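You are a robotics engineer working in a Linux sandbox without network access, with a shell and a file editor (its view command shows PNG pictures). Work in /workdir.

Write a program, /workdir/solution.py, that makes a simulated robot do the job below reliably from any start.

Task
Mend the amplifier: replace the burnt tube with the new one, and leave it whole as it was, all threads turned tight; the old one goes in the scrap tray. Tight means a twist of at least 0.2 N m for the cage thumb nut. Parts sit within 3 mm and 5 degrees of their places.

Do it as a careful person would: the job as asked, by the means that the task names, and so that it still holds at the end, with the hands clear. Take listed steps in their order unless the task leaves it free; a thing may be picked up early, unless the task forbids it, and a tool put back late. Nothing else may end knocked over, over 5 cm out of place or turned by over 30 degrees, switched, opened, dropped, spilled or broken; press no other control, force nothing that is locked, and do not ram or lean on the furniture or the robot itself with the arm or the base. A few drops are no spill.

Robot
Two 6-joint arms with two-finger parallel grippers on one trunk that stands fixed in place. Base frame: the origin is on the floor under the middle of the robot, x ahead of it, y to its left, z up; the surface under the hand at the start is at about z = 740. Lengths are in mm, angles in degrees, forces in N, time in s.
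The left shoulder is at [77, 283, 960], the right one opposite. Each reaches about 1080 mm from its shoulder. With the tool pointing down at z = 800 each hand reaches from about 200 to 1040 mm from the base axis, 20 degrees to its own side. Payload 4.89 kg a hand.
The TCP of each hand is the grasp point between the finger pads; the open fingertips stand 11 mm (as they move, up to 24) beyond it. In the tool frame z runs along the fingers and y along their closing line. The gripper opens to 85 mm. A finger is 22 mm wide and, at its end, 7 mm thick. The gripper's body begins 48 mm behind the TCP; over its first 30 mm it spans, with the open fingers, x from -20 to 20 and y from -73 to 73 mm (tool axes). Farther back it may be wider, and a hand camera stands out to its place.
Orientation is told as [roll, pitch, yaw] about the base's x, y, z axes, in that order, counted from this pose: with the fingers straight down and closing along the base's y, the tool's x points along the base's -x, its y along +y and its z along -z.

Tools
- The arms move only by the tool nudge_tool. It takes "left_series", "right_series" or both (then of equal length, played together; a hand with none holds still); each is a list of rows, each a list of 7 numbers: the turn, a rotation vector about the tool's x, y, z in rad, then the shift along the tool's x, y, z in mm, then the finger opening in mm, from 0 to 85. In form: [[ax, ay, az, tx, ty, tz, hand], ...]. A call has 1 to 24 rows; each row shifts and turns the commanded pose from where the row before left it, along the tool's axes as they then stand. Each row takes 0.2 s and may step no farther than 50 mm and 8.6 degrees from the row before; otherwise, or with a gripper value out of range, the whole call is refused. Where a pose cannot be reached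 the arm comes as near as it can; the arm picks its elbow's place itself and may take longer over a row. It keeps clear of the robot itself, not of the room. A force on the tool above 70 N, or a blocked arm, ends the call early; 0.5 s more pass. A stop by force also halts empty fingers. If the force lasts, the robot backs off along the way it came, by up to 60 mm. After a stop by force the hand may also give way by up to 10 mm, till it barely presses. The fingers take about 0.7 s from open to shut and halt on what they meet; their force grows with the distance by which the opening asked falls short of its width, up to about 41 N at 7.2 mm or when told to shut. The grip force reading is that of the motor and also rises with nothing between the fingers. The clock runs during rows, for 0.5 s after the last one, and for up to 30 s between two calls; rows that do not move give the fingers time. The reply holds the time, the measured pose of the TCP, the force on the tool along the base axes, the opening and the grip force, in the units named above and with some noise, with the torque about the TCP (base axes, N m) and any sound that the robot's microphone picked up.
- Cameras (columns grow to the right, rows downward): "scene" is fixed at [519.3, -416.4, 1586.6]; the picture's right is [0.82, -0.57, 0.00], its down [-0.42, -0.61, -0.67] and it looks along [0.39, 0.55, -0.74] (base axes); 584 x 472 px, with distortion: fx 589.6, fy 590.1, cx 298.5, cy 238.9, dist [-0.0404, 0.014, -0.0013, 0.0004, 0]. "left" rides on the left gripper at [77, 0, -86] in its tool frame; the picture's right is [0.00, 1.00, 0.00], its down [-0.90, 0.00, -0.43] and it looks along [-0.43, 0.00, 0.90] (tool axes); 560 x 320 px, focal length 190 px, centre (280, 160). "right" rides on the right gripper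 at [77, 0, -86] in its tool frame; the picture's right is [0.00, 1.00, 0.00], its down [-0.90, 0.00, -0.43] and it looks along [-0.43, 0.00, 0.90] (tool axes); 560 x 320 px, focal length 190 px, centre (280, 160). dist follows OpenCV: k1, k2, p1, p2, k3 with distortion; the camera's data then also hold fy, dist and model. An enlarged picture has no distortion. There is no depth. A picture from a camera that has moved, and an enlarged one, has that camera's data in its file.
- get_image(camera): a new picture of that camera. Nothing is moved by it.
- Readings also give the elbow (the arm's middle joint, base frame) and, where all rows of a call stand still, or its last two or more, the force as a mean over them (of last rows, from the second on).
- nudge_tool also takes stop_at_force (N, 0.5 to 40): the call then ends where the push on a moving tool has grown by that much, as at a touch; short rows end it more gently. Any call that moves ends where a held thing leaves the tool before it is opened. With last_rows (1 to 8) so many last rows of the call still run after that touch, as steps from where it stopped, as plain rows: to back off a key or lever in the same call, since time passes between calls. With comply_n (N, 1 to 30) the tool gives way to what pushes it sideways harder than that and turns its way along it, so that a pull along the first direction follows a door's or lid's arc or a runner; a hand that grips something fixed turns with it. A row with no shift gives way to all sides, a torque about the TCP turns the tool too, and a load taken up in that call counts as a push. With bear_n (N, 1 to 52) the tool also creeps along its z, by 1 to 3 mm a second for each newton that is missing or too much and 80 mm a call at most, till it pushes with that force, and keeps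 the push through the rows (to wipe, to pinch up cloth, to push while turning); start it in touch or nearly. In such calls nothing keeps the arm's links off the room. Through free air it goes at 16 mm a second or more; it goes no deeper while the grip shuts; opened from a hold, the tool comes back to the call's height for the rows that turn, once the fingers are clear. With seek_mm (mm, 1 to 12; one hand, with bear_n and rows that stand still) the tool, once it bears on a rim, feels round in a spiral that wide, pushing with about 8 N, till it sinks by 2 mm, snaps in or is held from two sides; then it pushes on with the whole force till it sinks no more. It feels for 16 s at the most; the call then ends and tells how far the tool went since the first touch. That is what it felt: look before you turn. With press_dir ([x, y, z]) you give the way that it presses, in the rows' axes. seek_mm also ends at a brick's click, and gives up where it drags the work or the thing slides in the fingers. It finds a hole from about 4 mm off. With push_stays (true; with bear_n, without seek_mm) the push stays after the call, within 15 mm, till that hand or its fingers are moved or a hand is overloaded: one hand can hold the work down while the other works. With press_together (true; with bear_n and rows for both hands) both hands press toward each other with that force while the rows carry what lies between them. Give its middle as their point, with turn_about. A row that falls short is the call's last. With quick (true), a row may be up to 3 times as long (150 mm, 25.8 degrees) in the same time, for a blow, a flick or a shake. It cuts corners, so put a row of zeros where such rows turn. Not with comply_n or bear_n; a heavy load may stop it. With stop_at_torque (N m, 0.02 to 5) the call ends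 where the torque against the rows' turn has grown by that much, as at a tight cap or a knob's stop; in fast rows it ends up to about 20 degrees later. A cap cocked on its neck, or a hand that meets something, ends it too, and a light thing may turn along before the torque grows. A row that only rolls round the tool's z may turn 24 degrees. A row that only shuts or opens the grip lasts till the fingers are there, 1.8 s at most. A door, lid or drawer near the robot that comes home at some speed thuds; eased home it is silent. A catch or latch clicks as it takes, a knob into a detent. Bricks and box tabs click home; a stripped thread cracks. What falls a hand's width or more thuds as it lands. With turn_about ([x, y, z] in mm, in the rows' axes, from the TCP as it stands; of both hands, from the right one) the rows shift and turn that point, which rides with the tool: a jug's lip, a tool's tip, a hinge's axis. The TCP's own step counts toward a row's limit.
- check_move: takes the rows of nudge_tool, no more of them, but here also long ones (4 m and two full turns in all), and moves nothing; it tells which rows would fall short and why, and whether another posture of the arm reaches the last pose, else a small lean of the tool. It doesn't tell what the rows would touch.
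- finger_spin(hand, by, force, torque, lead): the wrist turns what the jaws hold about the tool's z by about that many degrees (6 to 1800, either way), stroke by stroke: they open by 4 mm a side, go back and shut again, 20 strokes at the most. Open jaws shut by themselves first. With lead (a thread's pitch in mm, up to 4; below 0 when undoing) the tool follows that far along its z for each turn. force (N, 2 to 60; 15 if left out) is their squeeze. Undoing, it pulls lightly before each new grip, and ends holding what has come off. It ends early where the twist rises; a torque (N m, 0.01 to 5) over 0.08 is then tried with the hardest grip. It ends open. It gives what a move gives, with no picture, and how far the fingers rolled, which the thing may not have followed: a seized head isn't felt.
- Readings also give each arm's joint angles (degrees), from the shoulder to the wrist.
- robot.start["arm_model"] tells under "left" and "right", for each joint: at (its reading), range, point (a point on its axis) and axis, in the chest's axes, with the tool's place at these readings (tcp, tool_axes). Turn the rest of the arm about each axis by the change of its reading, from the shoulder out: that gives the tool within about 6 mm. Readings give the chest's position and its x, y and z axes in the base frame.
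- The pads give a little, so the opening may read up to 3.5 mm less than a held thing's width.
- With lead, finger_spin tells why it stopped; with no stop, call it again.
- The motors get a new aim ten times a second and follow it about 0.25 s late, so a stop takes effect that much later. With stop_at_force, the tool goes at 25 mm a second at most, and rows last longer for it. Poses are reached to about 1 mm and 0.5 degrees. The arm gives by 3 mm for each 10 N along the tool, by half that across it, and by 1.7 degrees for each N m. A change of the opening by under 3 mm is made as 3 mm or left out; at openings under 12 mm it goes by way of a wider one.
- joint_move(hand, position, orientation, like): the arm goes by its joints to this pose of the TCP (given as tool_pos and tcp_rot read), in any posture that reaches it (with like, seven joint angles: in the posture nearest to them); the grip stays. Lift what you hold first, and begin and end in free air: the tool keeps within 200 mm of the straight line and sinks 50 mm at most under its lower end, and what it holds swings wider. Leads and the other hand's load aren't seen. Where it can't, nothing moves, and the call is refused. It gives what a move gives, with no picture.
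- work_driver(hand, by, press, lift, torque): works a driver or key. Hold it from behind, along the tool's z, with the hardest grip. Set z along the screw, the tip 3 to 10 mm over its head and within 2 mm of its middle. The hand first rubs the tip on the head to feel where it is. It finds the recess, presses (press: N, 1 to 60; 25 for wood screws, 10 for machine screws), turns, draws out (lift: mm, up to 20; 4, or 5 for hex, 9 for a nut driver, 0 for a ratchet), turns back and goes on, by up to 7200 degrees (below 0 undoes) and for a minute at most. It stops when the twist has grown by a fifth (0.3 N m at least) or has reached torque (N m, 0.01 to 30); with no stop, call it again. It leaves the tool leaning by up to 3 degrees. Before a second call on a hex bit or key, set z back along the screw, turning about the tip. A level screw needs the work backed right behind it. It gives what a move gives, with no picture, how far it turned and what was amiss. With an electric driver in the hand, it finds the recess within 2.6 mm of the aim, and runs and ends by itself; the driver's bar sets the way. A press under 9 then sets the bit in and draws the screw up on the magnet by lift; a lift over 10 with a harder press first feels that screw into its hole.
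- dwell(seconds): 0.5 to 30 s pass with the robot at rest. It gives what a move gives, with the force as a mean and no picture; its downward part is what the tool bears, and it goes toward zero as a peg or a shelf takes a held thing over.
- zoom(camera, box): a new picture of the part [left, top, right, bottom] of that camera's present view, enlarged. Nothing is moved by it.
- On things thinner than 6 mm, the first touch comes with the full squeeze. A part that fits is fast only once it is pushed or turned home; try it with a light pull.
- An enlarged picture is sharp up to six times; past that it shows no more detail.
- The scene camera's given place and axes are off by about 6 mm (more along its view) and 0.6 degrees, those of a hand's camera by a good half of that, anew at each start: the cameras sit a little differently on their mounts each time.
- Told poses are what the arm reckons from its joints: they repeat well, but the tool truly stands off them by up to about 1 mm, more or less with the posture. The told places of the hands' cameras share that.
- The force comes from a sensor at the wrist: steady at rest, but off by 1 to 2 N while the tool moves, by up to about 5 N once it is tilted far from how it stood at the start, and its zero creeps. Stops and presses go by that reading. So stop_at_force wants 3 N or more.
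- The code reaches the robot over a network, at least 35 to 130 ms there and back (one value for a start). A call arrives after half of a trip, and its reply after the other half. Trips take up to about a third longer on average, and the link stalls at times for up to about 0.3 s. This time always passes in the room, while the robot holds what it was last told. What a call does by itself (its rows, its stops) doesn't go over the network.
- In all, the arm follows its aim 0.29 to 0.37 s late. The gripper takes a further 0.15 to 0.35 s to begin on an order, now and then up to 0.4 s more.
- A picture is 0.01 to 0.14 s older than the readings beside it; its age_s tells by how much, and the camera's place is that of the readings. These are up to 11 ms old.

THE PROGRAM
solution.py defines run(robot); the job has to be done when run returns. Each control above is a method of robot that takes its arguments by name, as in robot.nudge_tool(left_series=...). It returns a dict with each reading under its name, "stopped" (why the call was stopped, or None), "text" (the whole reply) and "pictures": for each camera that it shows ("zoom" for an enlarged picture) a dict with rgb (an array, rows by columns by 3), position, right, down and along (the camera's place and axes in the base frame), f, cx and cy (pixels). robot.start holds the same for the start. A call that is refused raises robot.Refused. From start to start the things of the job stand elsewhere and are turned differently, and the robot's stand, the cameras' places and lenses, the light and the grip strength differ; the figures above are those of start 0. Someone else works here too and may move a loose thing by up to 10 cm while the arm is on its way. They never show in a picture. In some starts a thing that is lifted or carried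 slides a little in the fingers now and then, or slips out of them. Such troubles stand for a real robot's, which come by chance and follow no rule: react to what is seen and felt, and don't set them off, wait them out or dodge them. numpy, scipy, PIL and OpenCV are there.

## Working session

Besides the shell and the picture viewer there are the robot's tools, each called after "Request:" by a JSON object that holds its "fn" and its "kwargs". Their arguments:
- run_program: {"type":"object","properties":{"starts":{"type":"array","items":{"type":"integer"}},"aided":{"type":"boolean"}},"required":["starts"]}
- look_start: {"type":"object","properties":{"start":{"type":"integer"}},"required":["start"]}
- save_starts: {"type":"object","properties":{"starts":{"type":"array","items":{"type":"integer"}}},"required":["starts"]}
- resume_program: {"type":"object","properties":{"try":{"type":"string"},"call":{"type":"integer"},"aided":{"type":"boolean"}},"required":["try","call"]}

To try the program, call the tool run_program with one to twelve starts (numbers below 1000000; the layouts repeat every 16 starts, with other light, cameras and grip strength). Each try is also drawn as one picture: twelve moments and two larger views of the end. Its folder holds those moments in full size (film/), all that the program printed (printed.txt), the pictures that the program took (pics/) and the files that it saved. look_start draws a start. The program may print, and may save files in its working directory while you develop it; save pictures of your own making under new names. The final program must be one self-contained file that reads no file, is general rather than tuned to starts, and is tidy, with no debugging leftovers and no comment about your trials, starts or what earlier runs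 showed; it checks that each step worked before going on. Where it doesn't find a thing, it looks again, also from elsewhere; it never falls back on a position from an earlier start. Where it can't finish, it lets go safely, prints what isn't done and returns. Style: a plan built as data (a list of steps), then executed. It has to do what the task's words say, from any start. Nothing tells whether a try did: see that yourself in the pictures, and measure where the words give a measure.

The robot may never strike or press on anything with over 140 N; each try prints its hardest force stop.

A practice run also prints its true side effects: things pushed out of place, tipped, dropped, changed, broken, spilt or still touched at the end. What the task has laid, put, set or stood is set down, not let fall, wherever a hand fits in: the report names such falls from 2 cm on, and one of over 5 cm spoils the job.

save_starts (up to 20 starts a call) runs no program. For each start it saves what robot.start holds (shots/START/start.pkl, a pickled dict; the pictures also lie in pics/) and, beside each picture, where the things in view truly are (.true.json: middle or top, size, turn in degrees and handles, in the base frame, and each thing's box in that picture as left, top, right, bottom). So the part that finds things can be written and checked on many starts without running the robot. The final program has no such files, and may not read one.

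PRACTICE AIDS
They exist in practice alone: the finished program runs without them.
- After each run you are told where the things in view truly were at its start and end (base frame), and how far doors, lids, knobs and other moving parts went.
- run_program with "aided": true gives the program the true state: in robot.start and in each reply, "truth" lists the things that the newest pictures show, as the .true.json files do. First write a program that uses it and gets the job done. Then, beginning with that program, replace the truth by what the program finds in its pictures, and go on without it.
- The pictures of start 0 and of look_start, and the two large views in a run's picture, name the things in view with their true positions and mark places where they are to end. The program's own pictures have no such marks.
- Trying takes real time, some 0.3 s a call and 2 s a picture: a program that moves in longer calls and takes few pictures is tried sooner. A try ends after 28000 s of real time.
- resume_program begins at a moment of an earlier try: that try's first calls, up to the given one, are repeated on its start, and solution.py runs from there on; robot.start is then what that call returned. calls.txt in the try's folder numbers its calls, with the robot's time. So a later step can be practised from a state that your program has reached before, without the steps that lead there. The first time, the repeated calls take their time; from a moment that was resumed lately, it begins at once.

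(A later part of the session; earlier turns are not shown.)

Request:
{"fn": "run_program", "kwargs": {"starts": [1622,1623,1624,1626,1628,1629,1630,1631,1632,1633,1634,1635], "aided": false}}

```text
start 1622: the program ran to its end; ended at 857 s after 323 calls; force stops 0; side effects: none; picture: runs/041_start1622/film.png
truly, at the start (base frame, mm): black tube cage middle [870.0, 140.0, 836.0], turned -90.0 degrees; new tube middle [835.0, -17.0, 762.0], turned -33.0 degrees; red screening can middle [870.0, 140.0, 833.0], turned -90.0 degrees; cage thumb nut middle [870.0, 214.0, 879.0], turned -90.0 degrees; cage thumb nut middle [870.0, 66.0, 879.0], turned -90.0 degrees; amp scrap top [960.0, -150.0, 755.0], turned -90.0 degrees
truly, at the end (base frame, mm): black tube cage middle [870.0, 140.0, 836.0], turned -90.0 degrees; new tube middle [870.0, 140.0, 829.0], turned 154.0 degrees; red screening can middle [870.0, 140.0, 833.0], turned -90.0 degrees; cage thumb nut middle [870.0, 214.0, 879.0], turned -157.0 degrees; cage thumb nut middle [870.0, 66.0, 879.0], turned -171.0 degrees; burnt tube middle [958.0, -151.0, 765.0], turned 0.0 degrees; amp scrap top [960.0, -150.0, 755.0], turned -90.0 degrees
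lay the burnt tube in the scrap tray: the fingers missed the burnt tube
The amplifier is mended.

start 1623: the program ran to its end; ended at 902 s after 337 calls; force stops 0; side effects: none; picture: runs/041_start1623/film.png
truly, at the start (base frame, mm): black tube cage middle [870.0, 140.0, 836.0], turned -90.0 degrees; new tube middle [783.0, -3.0, 751.0], turned -92.0 degrees; red screening can middle [870.0, 140.0, 833.0], turned -90.0 degrees; cage thumb nut middle [870.0, 214.0, 879.0], turned -90.0 degrees; cage thumb nut middle [870.0, 66.0, 879.0], turned -90.0 degrees; amp scrap top [960.0, -150.0, 755.0], turned -90.0 degrees
truly, at the end (base frame, mm): black tube cage middle [870.0, 139.0, 836.0], turned -90.0 degrees; new tube middle [870.0, 139.0, 829.0], turned -165.0 degrees; red screening can middle [870.0, 139.0, 833.0], turned -90.0 degrees; cage thumb nut middle [870.0, 213.0, 879.0], turned 114.0 degrees; cage thumb nut middle [870.0, 65.0, 879.0], turned -162.0 degrees; burnt tube middle [956.0, -151.0, 765.0], turned 1.0 degrees; amp scrap top [960.0, -150.0, 755.0], turned -90.0 degrees
fetch the new tube: the fingers missed the new tube
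The amplifier is mended.

start 1624: the program ran to its end; ended at 834 s after 316 calls; force stops 0; side effects: none; picture: runs/041_start1624/film.png
truly, at the start (base frame, mm): black tube cage middle [870.0, 140.0, 836.0], turned -90.0 degrees; new tube middle [887.0, -112.0, 762.0], turned -55.0 degrees; red screening can middle [870.0, 140.0, 833.0], turned -90.0 degrees; cage thumb nut middle [870.0, 214.0, 879.0], turned -90.0 degrees; cage thumb nut middle [870.0, 66.0, 879.0], turned -90.0 degrees; amp scrap top [960.0, -150.0, 755.0], turned -90.0 degrees
truly, at the end (base frame, mm): black tube cage middle [871.0, 140.0, 836.0], turned -90.0 degrees; new tube middle [871.0, 139.0, 829.0], turned -173.0 degrees; red screening can middle [871.0, 139.0, 833.0], turned -90.0 degrees; cage thumb nut middle [871.0, 213.0, 879.0], turned -157.0 degrees; cage thumb nut middle [871.0, 65.0, 879.0], turned 132.0 degrees; burnt tube middle [961.0, -152.0, 766.0], turned 0.0 degrees; amp scrap top [961.0, -150.0, 755.0], turned -90.0 degrees
The amplifier is mended.

start 1626: the program ran to its end; ended at 840 s after 324 calls; force stops 0; side effects: none; picture: runs/041_start1626/film.png
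truly, at the start (base frame, mm): black tube cage middle [870.0, 140.0, 836.0], turned -90.0 degrees; new tube middle [819.0, -34.0, 762.0], turned -10.0 degrees; cage thumb nut middle [870.0, 214.0, 879.0], turned -90.0 degrees; cage thumb nut middle [870.0, 66.0, 879.0], turned -90.0 degrees; amp scrap top [960.0, -150.0, 755.0], turned -90.0 degrees; amplifier chassis middle [895.0, 140.0, 818.0], turned -90.0 degrees
truly, at the end (base frame, mm): black tube cage middle [870.0, 141.0, 836.0], turned -90.0 degrees; new tube middle [870.0, 140.0, 829.0], turned -165.0 degrees; red screening can middle [870.0, 140.0, 833.0], turned -90.0 degrees; cage thumb nut middle [870.0, 214.0, 879.0], turned 141.0 degrees; cage thumb nut middle [870.0, 66.0, 879.0], turned -159.0 degrees; burnt tube middle [961.0, -151.0, 766.0], turned 0.0 degrees; amp scrap top [960.0, -150.0, 755.0], turned -90.0 degrees
The amplifier is mended.

start 1628: the program ran to its end; ended at 888 s after 463 calls; force stops 0; side effects: none; picture: runs/041_start1628/film.png
truly, at the start (base frame, mm): black tube cage middle [870.0, 140.0, 836.0], turned -90.0 degrees; new tube middle [744.0, -60.0, 751.0], turned -11.0 degrees; cage thumb nut middle [870.0, 214.0, 879.0], turned -90.0 degrees; cage thumb nut middle [870.0, 66.0, 879.0], turned -90.0 degrees; amp scrap top [933.0, -105.0, 755.0], turned 82.0 degrees
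truly, at the end (base frame, mm): black tube cage middle [625.0, 370.0, 776.0], turned -90.0 degrees; new tube middle [675.0, 74.0, 751.0], turned 162.0 degrees; red screening can middle [734.0, 181.0, 771.0], turned -89.0 degrees; cage thumb nut middle [754.0, 450.0, 746.0], turned 153.0 degrees; cage thumb nut middle [755.0, 290.0, 746.0], turned 147.0 degrees; burnt tube middle [934.0, -105.0, 766.0], turned -1.0 degrees; amp scrap top [933.0, -105.0, 755.0], turned 82.0 degrees
plug in the new tube: the new tube does not find its seat
plug in the new tube: the fingers met something on the way to the new tube
plug in the new tube: the fingers met something on the way to the new tube
plug in the new tube: the fingers met something on the way to the new tube
plug in the new tube: the fingers met something on the way to the new tube
plug in the new tube: the fingers met something on the way to the new tube
plug in the new tube: the fingers met something on the way to the new tube
plug in the new tube: the fingers met something on the way to the new tube
plug in the new tube: the fingers met something on the way to the new tube
plug in the new tube: the fingers met something on the way to the new tube
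Not done: plug in the new tube; check the amplifier's place; put on the screening can; check the amplifier's place; put on the cage; tighten the right nut; tighten the left nut; withdraw the hands

start 1629: the program ran to its end; ended at 841 s after 323 calls; force stops 0; side effects: none; picture: runs/041_start1629/film.png
truly, at the start (base frame, mm): black tube cage middle [870.0, 140.0, 836.0], turned -90.0 degrees; new tube middle [775.0, 32.0, 751.0], turned -97.0 degrees; red screening can middle [870.0, 140.0, 833.0], turned -90.0 degrees; cage thumb nut middle [870.0, 214.0, 879.0], turned -90.0 degrees; cage thumb nut middle [870.0, 66.0, 879.0], turned -90.0 degrees; amp scrap top [960.0, -150.0, 755.0], turned -90.0 degrees; scrap tray middle [960.0, -150.0, 765.0], turned -90.0 degrees
truly, at the end (base frame, mm): black tube cage middle [870.0, 141.0, 836.0], turned -90.0 degrees; new tube middle [870.0, 140.0, 829.0], turned -30.0 degrees; red screening can middle [870.0, 140.0, 833.0], turned -90.0 degrees; cage thumb nut middle [870.0, 214.0, 879.0], turned -155.0 degrees; cage thumb nut middle [870.0, 66.0, 879.0], turned -171.0 degrees; burnt tube middle [961.0, -150.0, 766.0], turned 1.0 degrees; amp scrap top [960.0, -150.0, 755.0], turned -90.0 degrees
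fetch the new tube: the fingers missed the new tube
The amplifier is mended.

start 1630: the program ran to its end; ended at 814 s after 310 calls; force stops 0; side effects: none; picture: runs/041_start1630/film.png
truly, at the start (base frame, mm): black tube cage middle [870.0, 240.0, 836.0], turned -90.0 degrees; new tube middle [862.0, 73.0, 761.0], turned 61.0 degrees; red screening can middle [870.0, 240.0, 833.0], turned -90.0 degrees; cage thumb nut middle [870.0, 314.0, 879.0], turned -90.0 degrees; cage thumb nut middle [870.0, 166.0, 879.0], turned -90.0 degrees; amp scrap top [960.0, -50.0, 755.0], turned -90.0 degrees
truly, at the end (base frame, mm): black tube cage middle [871.0, 240.0, 836.0], turned -90.0 degrees; new tube middle [870.0, 240.0, 829.0], turned 148.0 degrees; red screening can middle [870.0, 240.0, 833.0], turned -90.0 degrees; cage thumb nut middle [870.0, 314.0, 879.0], turned -150.0 degrees; cage thumb nut middle [870.0, 166.0, 879.0], turned -158.0 degrees; burnt tube middle [965.0, -51.0, 766.0], turned 0.0 degrees; amp scrap top [960.0, -50.0, 755.0], turned -90.0 degrees
The amplifier is mended.

start 1631: the program ran to its end; ended at 837 s after 311 calls; force stops 0; side effects: none; picture: runs/041_start1631/film.png
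truly, at the start (base frame, mm): black tube cage middle [870.0, 140.0, 836.0], turned -90.0 degrees; new tube middle [815.0, -20.0, 762.0], turned 16.0 degrees; cage thumb nut middle [870.0, 214.0, 879.0], turned -90.0 degrees; cage thumb nut middle [870.0, 66.0, 879.0], turned -90.0 degrees; amp scrap top [960.0, -150.0, 755.0], turned -90.0 degrees
truly, at the end (base frame, mm): black tube cage middle [870.0, 141.0, 836.0], turned -90.0 degrees; new tube middle [870.0, 140.0, 829.0], turned -100.0 degrees; red screening can middle [870.0, 140.0, 833.0], turned -90.0 degrees; cage thumb nut middle [870.0, 214.0, 879.0], turned -159.0 degrees; cage thumb nut middle [870.0, 66.0, 879.0], turned -172.0 degrees; burnt tube middle [961.0, -151.0, 766.0], turned 0.0 degrees; amp scrap top [960.0, -150.0, 755.0], turned -90.0 degrees
The amplifier is mended.

start 1632: the program ran to its end; ended at 798 s after 296 calls; force stops 0; side effects: none; picture: runs/041_start1632/film.png
truly, at the start (base frame, mm): black tube cage middle [870.0, 140.0, 836.0], turned -90.0 degrees; new tube middle [857.0, -138.0, 762.0], turned -41.0 degrees; red screening can middle [870.0, 140.0, 833.0], turned -90.0 degrees; cage thumb nut middle [870.0, 214.0, 879.0], turned -90.0 degrees; cage thumb nut middle [870.0, 66.0, 879.0], turned -90.0 degrees; amp scrap top [960.0, -150.0, 755.0], turned -90.0 degrees
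truly, at the end (base frame, mm): black tube cage middle [871.0, 141.0, 836.0], turned -90.0 degrees; new tube middle [871.0, 140.0, 829.0], turned -164.0 degrees; red screening can middle [871.0, 140.0, 833.0], turned -90.0 degrees; cage thumb nut middle [871.0, 214.0, 879.0], turned -158.0 degrees; cage thumb nut middle [871.0, 66.0, 879.0], turned -174.0 degrees; burnt tube middle [961.0, -149.0, 766.0], turned 0.0 degrees; amp scrap top [961.0, -150.0, 755.0], turned -90.0 degrees
The amplifier is mended.

start 1633: the program ran to its end; ended at 895 s after 333 calls; force stops 0; side effects: none; picture: runs/041_start1633/film.png
truly, at the start (base frame, mm): black tube cage middle [870.0, 140.0, 836.0], turned -90.0 degrees; new tube middle [877.0, -113.0, 762.0], turned 26.0 degrees; cage thumb nut middle [870.0, 214.0, 879.0], turned -90.0 degrees; cage thumb nut middle [870.0, 66.0, 879.0], turned -90.0 degrees; amp scrap top [960.0, -150.0, 755.0], turned -90.0 degrees
truly, at the end (base frame, mm): black tube cage middle [871.0, 140.0, 836.0], turned -90.0 degrees; red screening can middle [870.0, 140.0, 833.0], turned -90.0 degrees; cage thumb nut middle [870.0, 214.0, 879.0], turned -171.0 degrees; cage thumb nut middle [871.0, 66.0, 879.0], turned -164.0 degrees; burnt tube middle [955.0, -150.0, 765.0], turned 0.0 degrees; amp scrap top [960.0, -150.0, 755.0], turned -90.0 degrees
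tighten the left nut: the left nut has slipped from the fingers
The amplifier is mended.

start 1634: the program ran to its end; ended at 856 s after 322 calls; force stops 0; side effects: none; picture: runs/041_start1634/film.png
truly, at the start (base frame, mm): black tube cage middle [870.0, 140.0, 836.0], turned -90.0 degrees; new tube middle [861.0, -121.0, 762.0], turned 38.0 degrees; cage thumb nut middle [870.0, 214.0, 879.0], turned -90.0 degrees; cage thumb nut middle [870.0, 66.0, 879.0], turned -90.0 degrees; amp scrap top [960.0, -150.0, 755.0], turned -90.0 degrees
truly, at the end (base frame, mm): black tube cage middle [870.0, 141.0, 836.0], turned -90.0 degrees; new tube middle [870.0, 140.0, 829.0], turned -165.0 degrees; red screening can middle [870.0, 140.0, 833.0], turned -90.0 degrees; cage thumb nut middle [870.0, 214.0, 879.0], turned 143.0 degrees; cage thumb nut middle [870.0, 66.0, 879.0], turned 127.0 degrees; burnt tube middle [962.0, -151.0, 766.0], turned 0.0 degrees; amp scrap top [960.0, -150.0, 755.0], turned -90.0 degrees
The amplifier is mended.

start 1635: the program ran to its end; ended at 381 s after 160 calls; force stops 0; side effects: none; picture: runs/041_start1635/film.png
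truly, at the start (base frame, mm): black tube cage middle [870.0, 190.0, 836.0], turned -90.0 degrees; new tube middle [829.0, 30.0, 762.0], turned -16.0 degrees; red screening can middle [870.0, 190.0, 833.0], turned -90.0 degrees; cage thumb nut middle [870.0, 264.0, 879.0], turned -90.0 degrees; cage thumb nut middle [870.0, 116.0, 879.0], turned -90.0 degrees; amp scrap top [960.0, -100.0, 755.0], turned -90.0 degrees
truly, at the end (base frame, mm): black tube cage middle [870.0, 190.0, 836.0], turned -90.0 degrees; new tube middle [830.0, 29.0, 762.0], turned -16.0 degrees; red screening can middle [870.0, 190.0, 833.0], turned -90.0 degrees; cage thumb nut middle [756.0, 500.0, 746.0], turned 157.0 degrees; cage thumb nut middle [870.0, 116.0, 885.0], turned 158.0 degrees; amp scrap top [960.0, -100.0, 755.0], turned -90.0 degrees
undo the right nut: the right nut has slipped from the fingers
undo the right nut: the right nut is caught
undo the right nut: the right nut is caught
undo the right nut: the right nut is caught
undo the right nut: the right nut is caught
undo the right nut: the right nut is caught
undo the right nut: the right nut is caught
undo the right nut: the right nut is caught
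undo the right nut: the right nut is caught
undo the right nut: the right nut is caught
Not done: undo the right nut; take off the cage; take off the screening can; pull the burnt tube; lay the burnt tube in the scrap tray; fetch the new tube; check the amplifier's place; plug in the new tube; check the amplifier's place; put on the screening can; check the amplifier's place; put on the cage; tighten the right nut; tighten the left nut; withdraw the hands
```

```bash
cd /workdir; ls runs/041_start1635 runs/041_start1635/film; ls runs/041_start1635/pics | wc -l; tail -n +1 runs/041_start1635/calls.txt | cut -c1-220 | sed -n 20,110p
```

```text
runs/041_start1635:
calls.txt
film
film.png
pics
printed.txt
solution.py

runs/041_start1635/film:
00_0s.png
01_21s.png
02_48s.png
03_64s.png
04_86s.png
05_117s.png
06_141s.png
07_180s.png
08_216s.png
09_264s.png
10_331s.png
11_381s.png
60
20 35.3 s nudge_tool
21 35.4 s zoom
22 39.2 s nudge_tool
23 39.3 s zoom
24 42.1 s nudge_tool
25 42.2 s zoom
26 47.8 s nudge_tool
27 53.5 s nudge_tool
28 54.4 s nudge_tool
29 54.5 s get_image
30 58.6 s nudge_tool
31 58.7 s zoom
32 64.5 s nudge_tool
33 67.2 s nudge_tool
34 67.3 s zoom
35 71.0 s nudge_tool
36 71.1 s zoom
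37 74.7 s nudge_tool
38 74.8 s zoom
39 78.2 s nudge_tool
40 78.3 s zoom
41 82.0 s nudge_tool
42 82.1 s zoom
43 85.5 s nudge_tool
44 85.6 s zoom
45 88.2 s nudge_tool
46 88.3 s zoom
47 94.0 s nudge_tool
48 95.0 s nudge_tool
49 95.1 s get_image
50 99.6 s nudge_tool
51 99.7 s zoom
52 104.1 s nudge_tool
53 104.2 s get_image
54 108.3 s nudge_tool
55 108.4 s zoom
56 110.8 s nudge_tool
57 110.9 s zoom
58 117.1 s nudge_tool
59 118.3 s nudge_tool
60 123.8 s nudge_tool
61 124.7 s nudge_tool
62 127.3 s nudge_tool
63 128.8 s nudge_tool
64 132.1 s nudge_tool
65 137.2 s nudge_tool
66 140.5 s nudge_tool
67 145.8 s nudge_tool
68 149.2 s nudge_tool
69 154.5 s nudge_tool
70 157.8 s nudge_tool
71 163.1 s nudge_tool
72 166.4 s nudge_tool
73 171.5 s nudge_tool
74 174.8 s nudge_tool
75 180.1 s nudge_tool
76 183.4 s nudge_tool
77 188.7 s nudge_tool
78 192.0 s nudge_tool
79 193.3 s nudge_tool
80 195.6 s nudge_tool
81 199.8 s nudge_tool
82 202.7 s nudge_tool
83 204.0 s nudge_tool
84 205.7 s nudge_tool
85 211.3 s nudge_tool
86 216.4 s nudge_tool
87 218.9 s nudge_tool
88 220.5 s nudge_tool
89 223.8 s nudge_tool
90 229.1 s nudge_tool
91 232.5 s nudge_tool
92 237.8 s nudge_tool
93 241.1 s nudge_tool
94 246.6 s nudge_tool
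95 249.9 s nudge_tool
96 255.6 s nudge_tool
97 258.9 s nudge_tool
98 264.0 s nudge_tool
99 267.4 s nudge_tool
100 272.7 s nudge_tool
101 276.0 s nudge_tool
102 281.3 s nudge_tool
103 284.7 s nudge_tool
104 286.0 s nudge_tool
105 287.6 s nudge_tool
106 290.5 s nudge_tool
107 293.0 s nudge_tool
108 294.8 s nudge_tool
109 296.2 s nudge_tool
110 297.1 s nudge_tool
```

```bash
cd /workdir; cat src/f_steps.py
```

```text
# ---------------------------------------------------------------------------- the steps

NUT_SPACING, THREAD_PITCH, THREAD_LENGTH = 148.0, 1.0, 6.0
STROKE = 300.0
TIGHT, TIGHT_ENOUGH = 0.3, 0.25    # N m


def cage_between(view, one, other):
    """Whether two discs lie as the thumb nuts do, at both ends of the dark top of the cage."""
    colours = view.plan((one + other) / 2 - NUT.height * UP, 15, 3)[1]
    colour = np.median(colours.reshape(-1, 3), axis=0)
    return abs(apart(one, other) - NUT_SPACING) < 10 and 0 < colour.max() < 120 and np.ptp(colour) < 20


def spot_nuts(arm):
    """The tops of the left and the right thumb nut, as far as the uncorrected camera tells."""
    discs = []
    for x, y, lean in ((800, 190, 10), (820, 110, 22), (820, 270, 22), (700, 190, 10)):
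        arm.follow([(np.array([x, y, TABLE_HEIGHT + 280]), attitude(0, lean))])
        view, middle = arm.look(), np.array([x + 40, y, TABLE_HEIGHT + Bench.NUT_TOP - Bench.TABLE])
        for place in spots(view, middle, 230, "shiny brass", NUT.width)[:6]:
            fit = NUT.measure(arm.zoom(ring(place, 38)), place, 22)
            if fit:
                for other in discs:
                    if cage_between(view, other, fit[0]):
                        return sorted((other, fit[0]), key=lambda nut: -nut[1])
                discs.append(fit[0])
    raise Trouble("the thumb nuts are not to be seen")


def measure_amplifier(bench):
    """Finds the two nuts, and by them the amplifier and the left camera's true mount."""
    for arm in (bench.left, bench.right):
        arm.balance(np.array([660.0, arm.pose[0][1] / 2, TABLE_HEIGHT]))
    arm = bench.use(bench.left)
    if bench.origin is not None:
        bench.travel(arm, np.array(bench.REST["left"]), attitude(0))
    bench.place_amplifier(spot_nuts(arm))
    for name in ("left nut", "right nut", "cage", "can", "burnt tube"):
        bench.mark_fitted(bench.things[name])
    views = ((0, 0, 35, 55), (0, -60, 0, 29), (0, -130, 0, 0), (1, -60, 0, 29), (1, 30, 10, 35),
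             (1, 90, 0, 0), (0, 150, -30, -5), (0, 120, 0, 29), (0, 40, 0, 29))
    nuts = bench.calibrate(arm, [bench.things["left nut"], bench.things["right nut"]], views)
    if abs(apart(*nuts) - NUT_SPACING) > 2:
        raise Trouble("the thumb nuts were not measured well")
    nuts[:, 2] = nuts[:, 2].mean()
    bench.place_amplifier(nuts)


def follow_amplifier(bench):
    """The chassis stands loose, and the work may have shifted it since its edges were first seen."""
    with suppress(Trouble):
        offset = bench.chassis_offset()
        if bench.first_offset is None:
            bench.first_offset = offset
        ahead, left, turn = offset - bench.first_offset
        nuts = [turned(yaw=turn) @ [0, side * NUT_SPACING / 2, bench.NUT_TOP] for side in (1, -1)]
        bench.place_amplifier([bench.at(*nut + [ahead, left, 0]) for nut in nuts])


def survey_supplies(bench):
    """Corrects the right camera by the tube stand, and finds the tray and the new tube."""
    arm, stand = bench.use(bench.right), bench.things["stand"]
    bench.find(arm, stand, bench.at(-20, -220, 0))
    views = ((0, 130, 0, 0), (0, 90, 0, 29), (0, 30, 35, 50), (0, -20, 0, 29), (0, -80, 0, 0),
             (0, -140, -30, 0), (0, -150, 0, 29))
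    stand.middle = bench.calibrate(arm, [stand], views)[0]
    bench.find(arm, bench.things["tray"], bench.at(30, -260, 0))
    bench.find(arm, bench.things["new tube"], bench.at(-40, -220, 0))


def stroke_middle(arm, place):
    """The yaw about which the wrist has room for a whole stroke."""
    joints = arm.joints_for(place, attitude(0))
    if joints is None:
        raise Trouble("the nut is out of reach")
    return float(np.clip(-joints[5], -12, 12))


def next_stroke(bench, arm, angle, height, pushes):
    """Takes a fresh grip on the nut, nearer to its axis by the forces felt in the last stroke."""
    centre = arm.aim[0][:2] + 0.1 * np.mean(pushes, axis=0)[:2]
    arm.regrip(NUT.width + NUT.margin, angle, np.array([*centre, height]))
    bench.check_hold(arm)


def undo_nut(bench, name):
    nut = bench.things[name]
    if not nut.fitted:
        return
    arm = bench.use(bench.left)
    bench.grip_fitted(arm, nut, stroke_middle(arm, nut.home) - STROKE / 2)
    bottom, lead = arm.aim[0][2], THREAD_PITCH * STROKE / 360
    for stroke in range(1, 16):
        push = arm.read("force")
        if arm.spin(-STROKE):
            raise Trouble(f"the {name} does not turn")
        pushes = push, arm.read("force")
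        if stroke * lead > THREAD_LENGTH or bench.setbacks:
            arm.shift(4 * UP, 2)
            if pushes[1][2] - arm.read("force")[2] < 2.5:
                bench.lift_off(arm)
                return bench.park(arm)
        next_stroke(bench, arm, STROKE, bottom + min(stroke * lead, THREAD_LENGTH), pushes)
    raise Trouble(f"the {name} does not come off")


def take_off(bench, name):
    if bench.things[name].fitted:
        bench.take_out(bench.things[name])


def scrap_burnt_tube(bench):
    arm, tube, tray = bench.use(bench.right), bench.things["burnt tube"], bench.things["tray"]
    for _ in range(2):
        bench.find(arm, tray)
        bench.find(arm, tube)
        if bench.scrapped(tube):
            tube.astray = False
            return
        bench.pick_anyhow(arm, tube)
        if not bench.set_down(arm, tray.middle + (4 + tube.kind.rise - TRAY.rise) * UP):
            raise Trouble("something is in the way in the tray")
    raise Trouble("the burnt tube is not in the tray")


def fetch_new_tube(bench):
    bench.fetch(bench.things["new tube"])


def plug_in_new_tube(bench):
    arm, tube = bench.use(bench.left), bench.things["new tube"]
    bench.find(arm, tube, yaw=tube.heading, lean=-25)
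    axes = attitude(tube.heading, -45)
    bench.pick(arm, tube, [(0, slanted_grip(tube.middle - 4.5 * toward(tube.heading), axes), axes)])
    arm.snapped = False
    slack = bench.feel_in(arm, tube.home, attitude(bench.heading, 45), 20, 7.0, 1.4, 2.5)
    bench.press_home(arm, bench.at(0, 0, bench.TUBE_TOP), slack)


def put_on_can(bench):
    arm, can = bench.use(bench.left), bench.things["can"]
    bench.pick_upright(arm, can)
    arm.snapped = False
    slack = bench.feel_in(arm, can.home, attitude(bench.heading + 90), 80, 8.5, 1.6, 1.2)
    bench.press_home(arm, can.home, slack)


def put_on_cage(bench):
    arm, cage = bench.use(bench.left), bench.things["cage"]
    bench.pick_upright(arm, cage)
    axes = turned(yaw=bench.heading + 90) @ arm.hold.axes.T
    bench.feel_in(arm, cage.home, axes, 110, 13.5, 1.5, 1.5)
    bench.mark_fitted(cage)
    bench.release(arm)


def screw_on_nut(bench, name):
    arm, nut = bench.use(bench.left), bench.things[name]
    undo_nut(bench, name)    # where an attempt has left it jammed
    bench.pick_upright(arm, nut)
    first = stroke_middle(arm, nut.home) + STROKE / 2
    bench.feel_in(arm, nut.home + THREAD_LENGTH * UP, attitude(first), 18, 6.7, 1.1, 1.2)
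    centre = arm.pose[0] + arm.pose[1] @ arm.hold.middle
    if centre[2] < nut.home[2] + THREAD_LENGTH / 3:    # it has dropped past the thread
        bench.lift_off(arm)
        bench.park(arm)
        bench.lay_on_edge(arm, nut)
        raise Trouble(f"the {name} was upside down")
    bench.mark_fitted(nut)
    bottom = nut.home[2] + fingertip_reach(NUT.width) - NUT.depths[0]
    arm.regrip(NUT.width + NUT.margin, 0, np.array([*centre[:2], bottom + THREAD_LENGTH]))
    depth, twist = 0.0, 0.0
    for _ in range(20):
        push, step = arm.read("force"), 23.5 if depth < THREAD_LENGTH - 1.5 else 8.0
        if arm.spin(STROKE, step, stop_at_torque=0.12):
            for _ in range(10):
                twist = max(twist, arm.read("ft_torque")[2])
                if twist < TIGHT:
                    arm.spin(1.0)
        swept = first - angles_of(arm.aim[1])[2]
        depth += THREAD_PITCH * swept / 360
        if twist >= TIGHT:
            break
        pushes = push, arm.read("force")
        next_stroke(bench, arm, -swept, bottom + max(THREAD_LENGTH - depth, 0), pushes)
    if twist < TIGHT_ENOUGH or depth < THREAD_LENGTH - 1:
        raise Trouble(f"the {name} does not come tight on the cage")
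    bench.release(arm)


def withdraw(bench):
    for arm in (bench.left, bench.right):
        bench.rest(arm)


PLAN = [
    ("measure the amplifier", measure_amplifier),
    ("note the edges of the chassis", follow_amplifier),
    ("find the tray and the new tube", survey_supplies),
    ("undo the left nut", undo_nut, "left nut"),
    ("undo the right nut", undo_nut, "right nut"),
    ("take off the cage", take_off, "cage"),
    ("take off the screening can", take_off, "can"),
    ("pull the burnt tube", take_off, "burnt tube"),
    ("lay the burnt tube in the scrap tray", scrap_burnt_tube),
    ("fetch the new tube", fetch_new_tube),
    ("check the amplifier's place", follow_amplifier),
    ("plug in the new tube", plug_in_new_tube),
    ("check the amplifier's place", follow_amplifier),
    ("put on the screening can", put_on_can),
    ("check the amplifier's place", follow_amplifier),
    ("put on the cage", put_on_cage),
    ("tighten the right nut", screw_on_nut, "right nut"),
    ("tighten the left nut", screw_on_nut, "left nut"),
    ("withdraw the hands", withdraw),
]
ATTEMPTS = 10


def carry_out(robot, bench, what, action, *arguments):
    """Tries one step a few times and tells whether it got done."""
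    for attempt in range(ATTEMPTS):
        bench.setbacks = attempt
        try:
            if attempt and action not in (measure_amplifier, withdraw):
                bench.gather()
                follow_amplifier(bench)
            action(bench, *arguments)
            return True
        except (Trouble, robot.Refused) as trouble:
            print(f"{what}: {trouble}")
            bench.let_go()
    return False


def run(robot):
    bench = Bench(robot)
    for number, step in enumerate(PLAN):
        if not carry_out(robot, bench, *step):
            print("Not done:", "; ".join(what for what, *_ in PLAN[number:]))
            carry_out(robot, bench, *PLAN[-1])
            return
    print("The amplifier is mended.")
```

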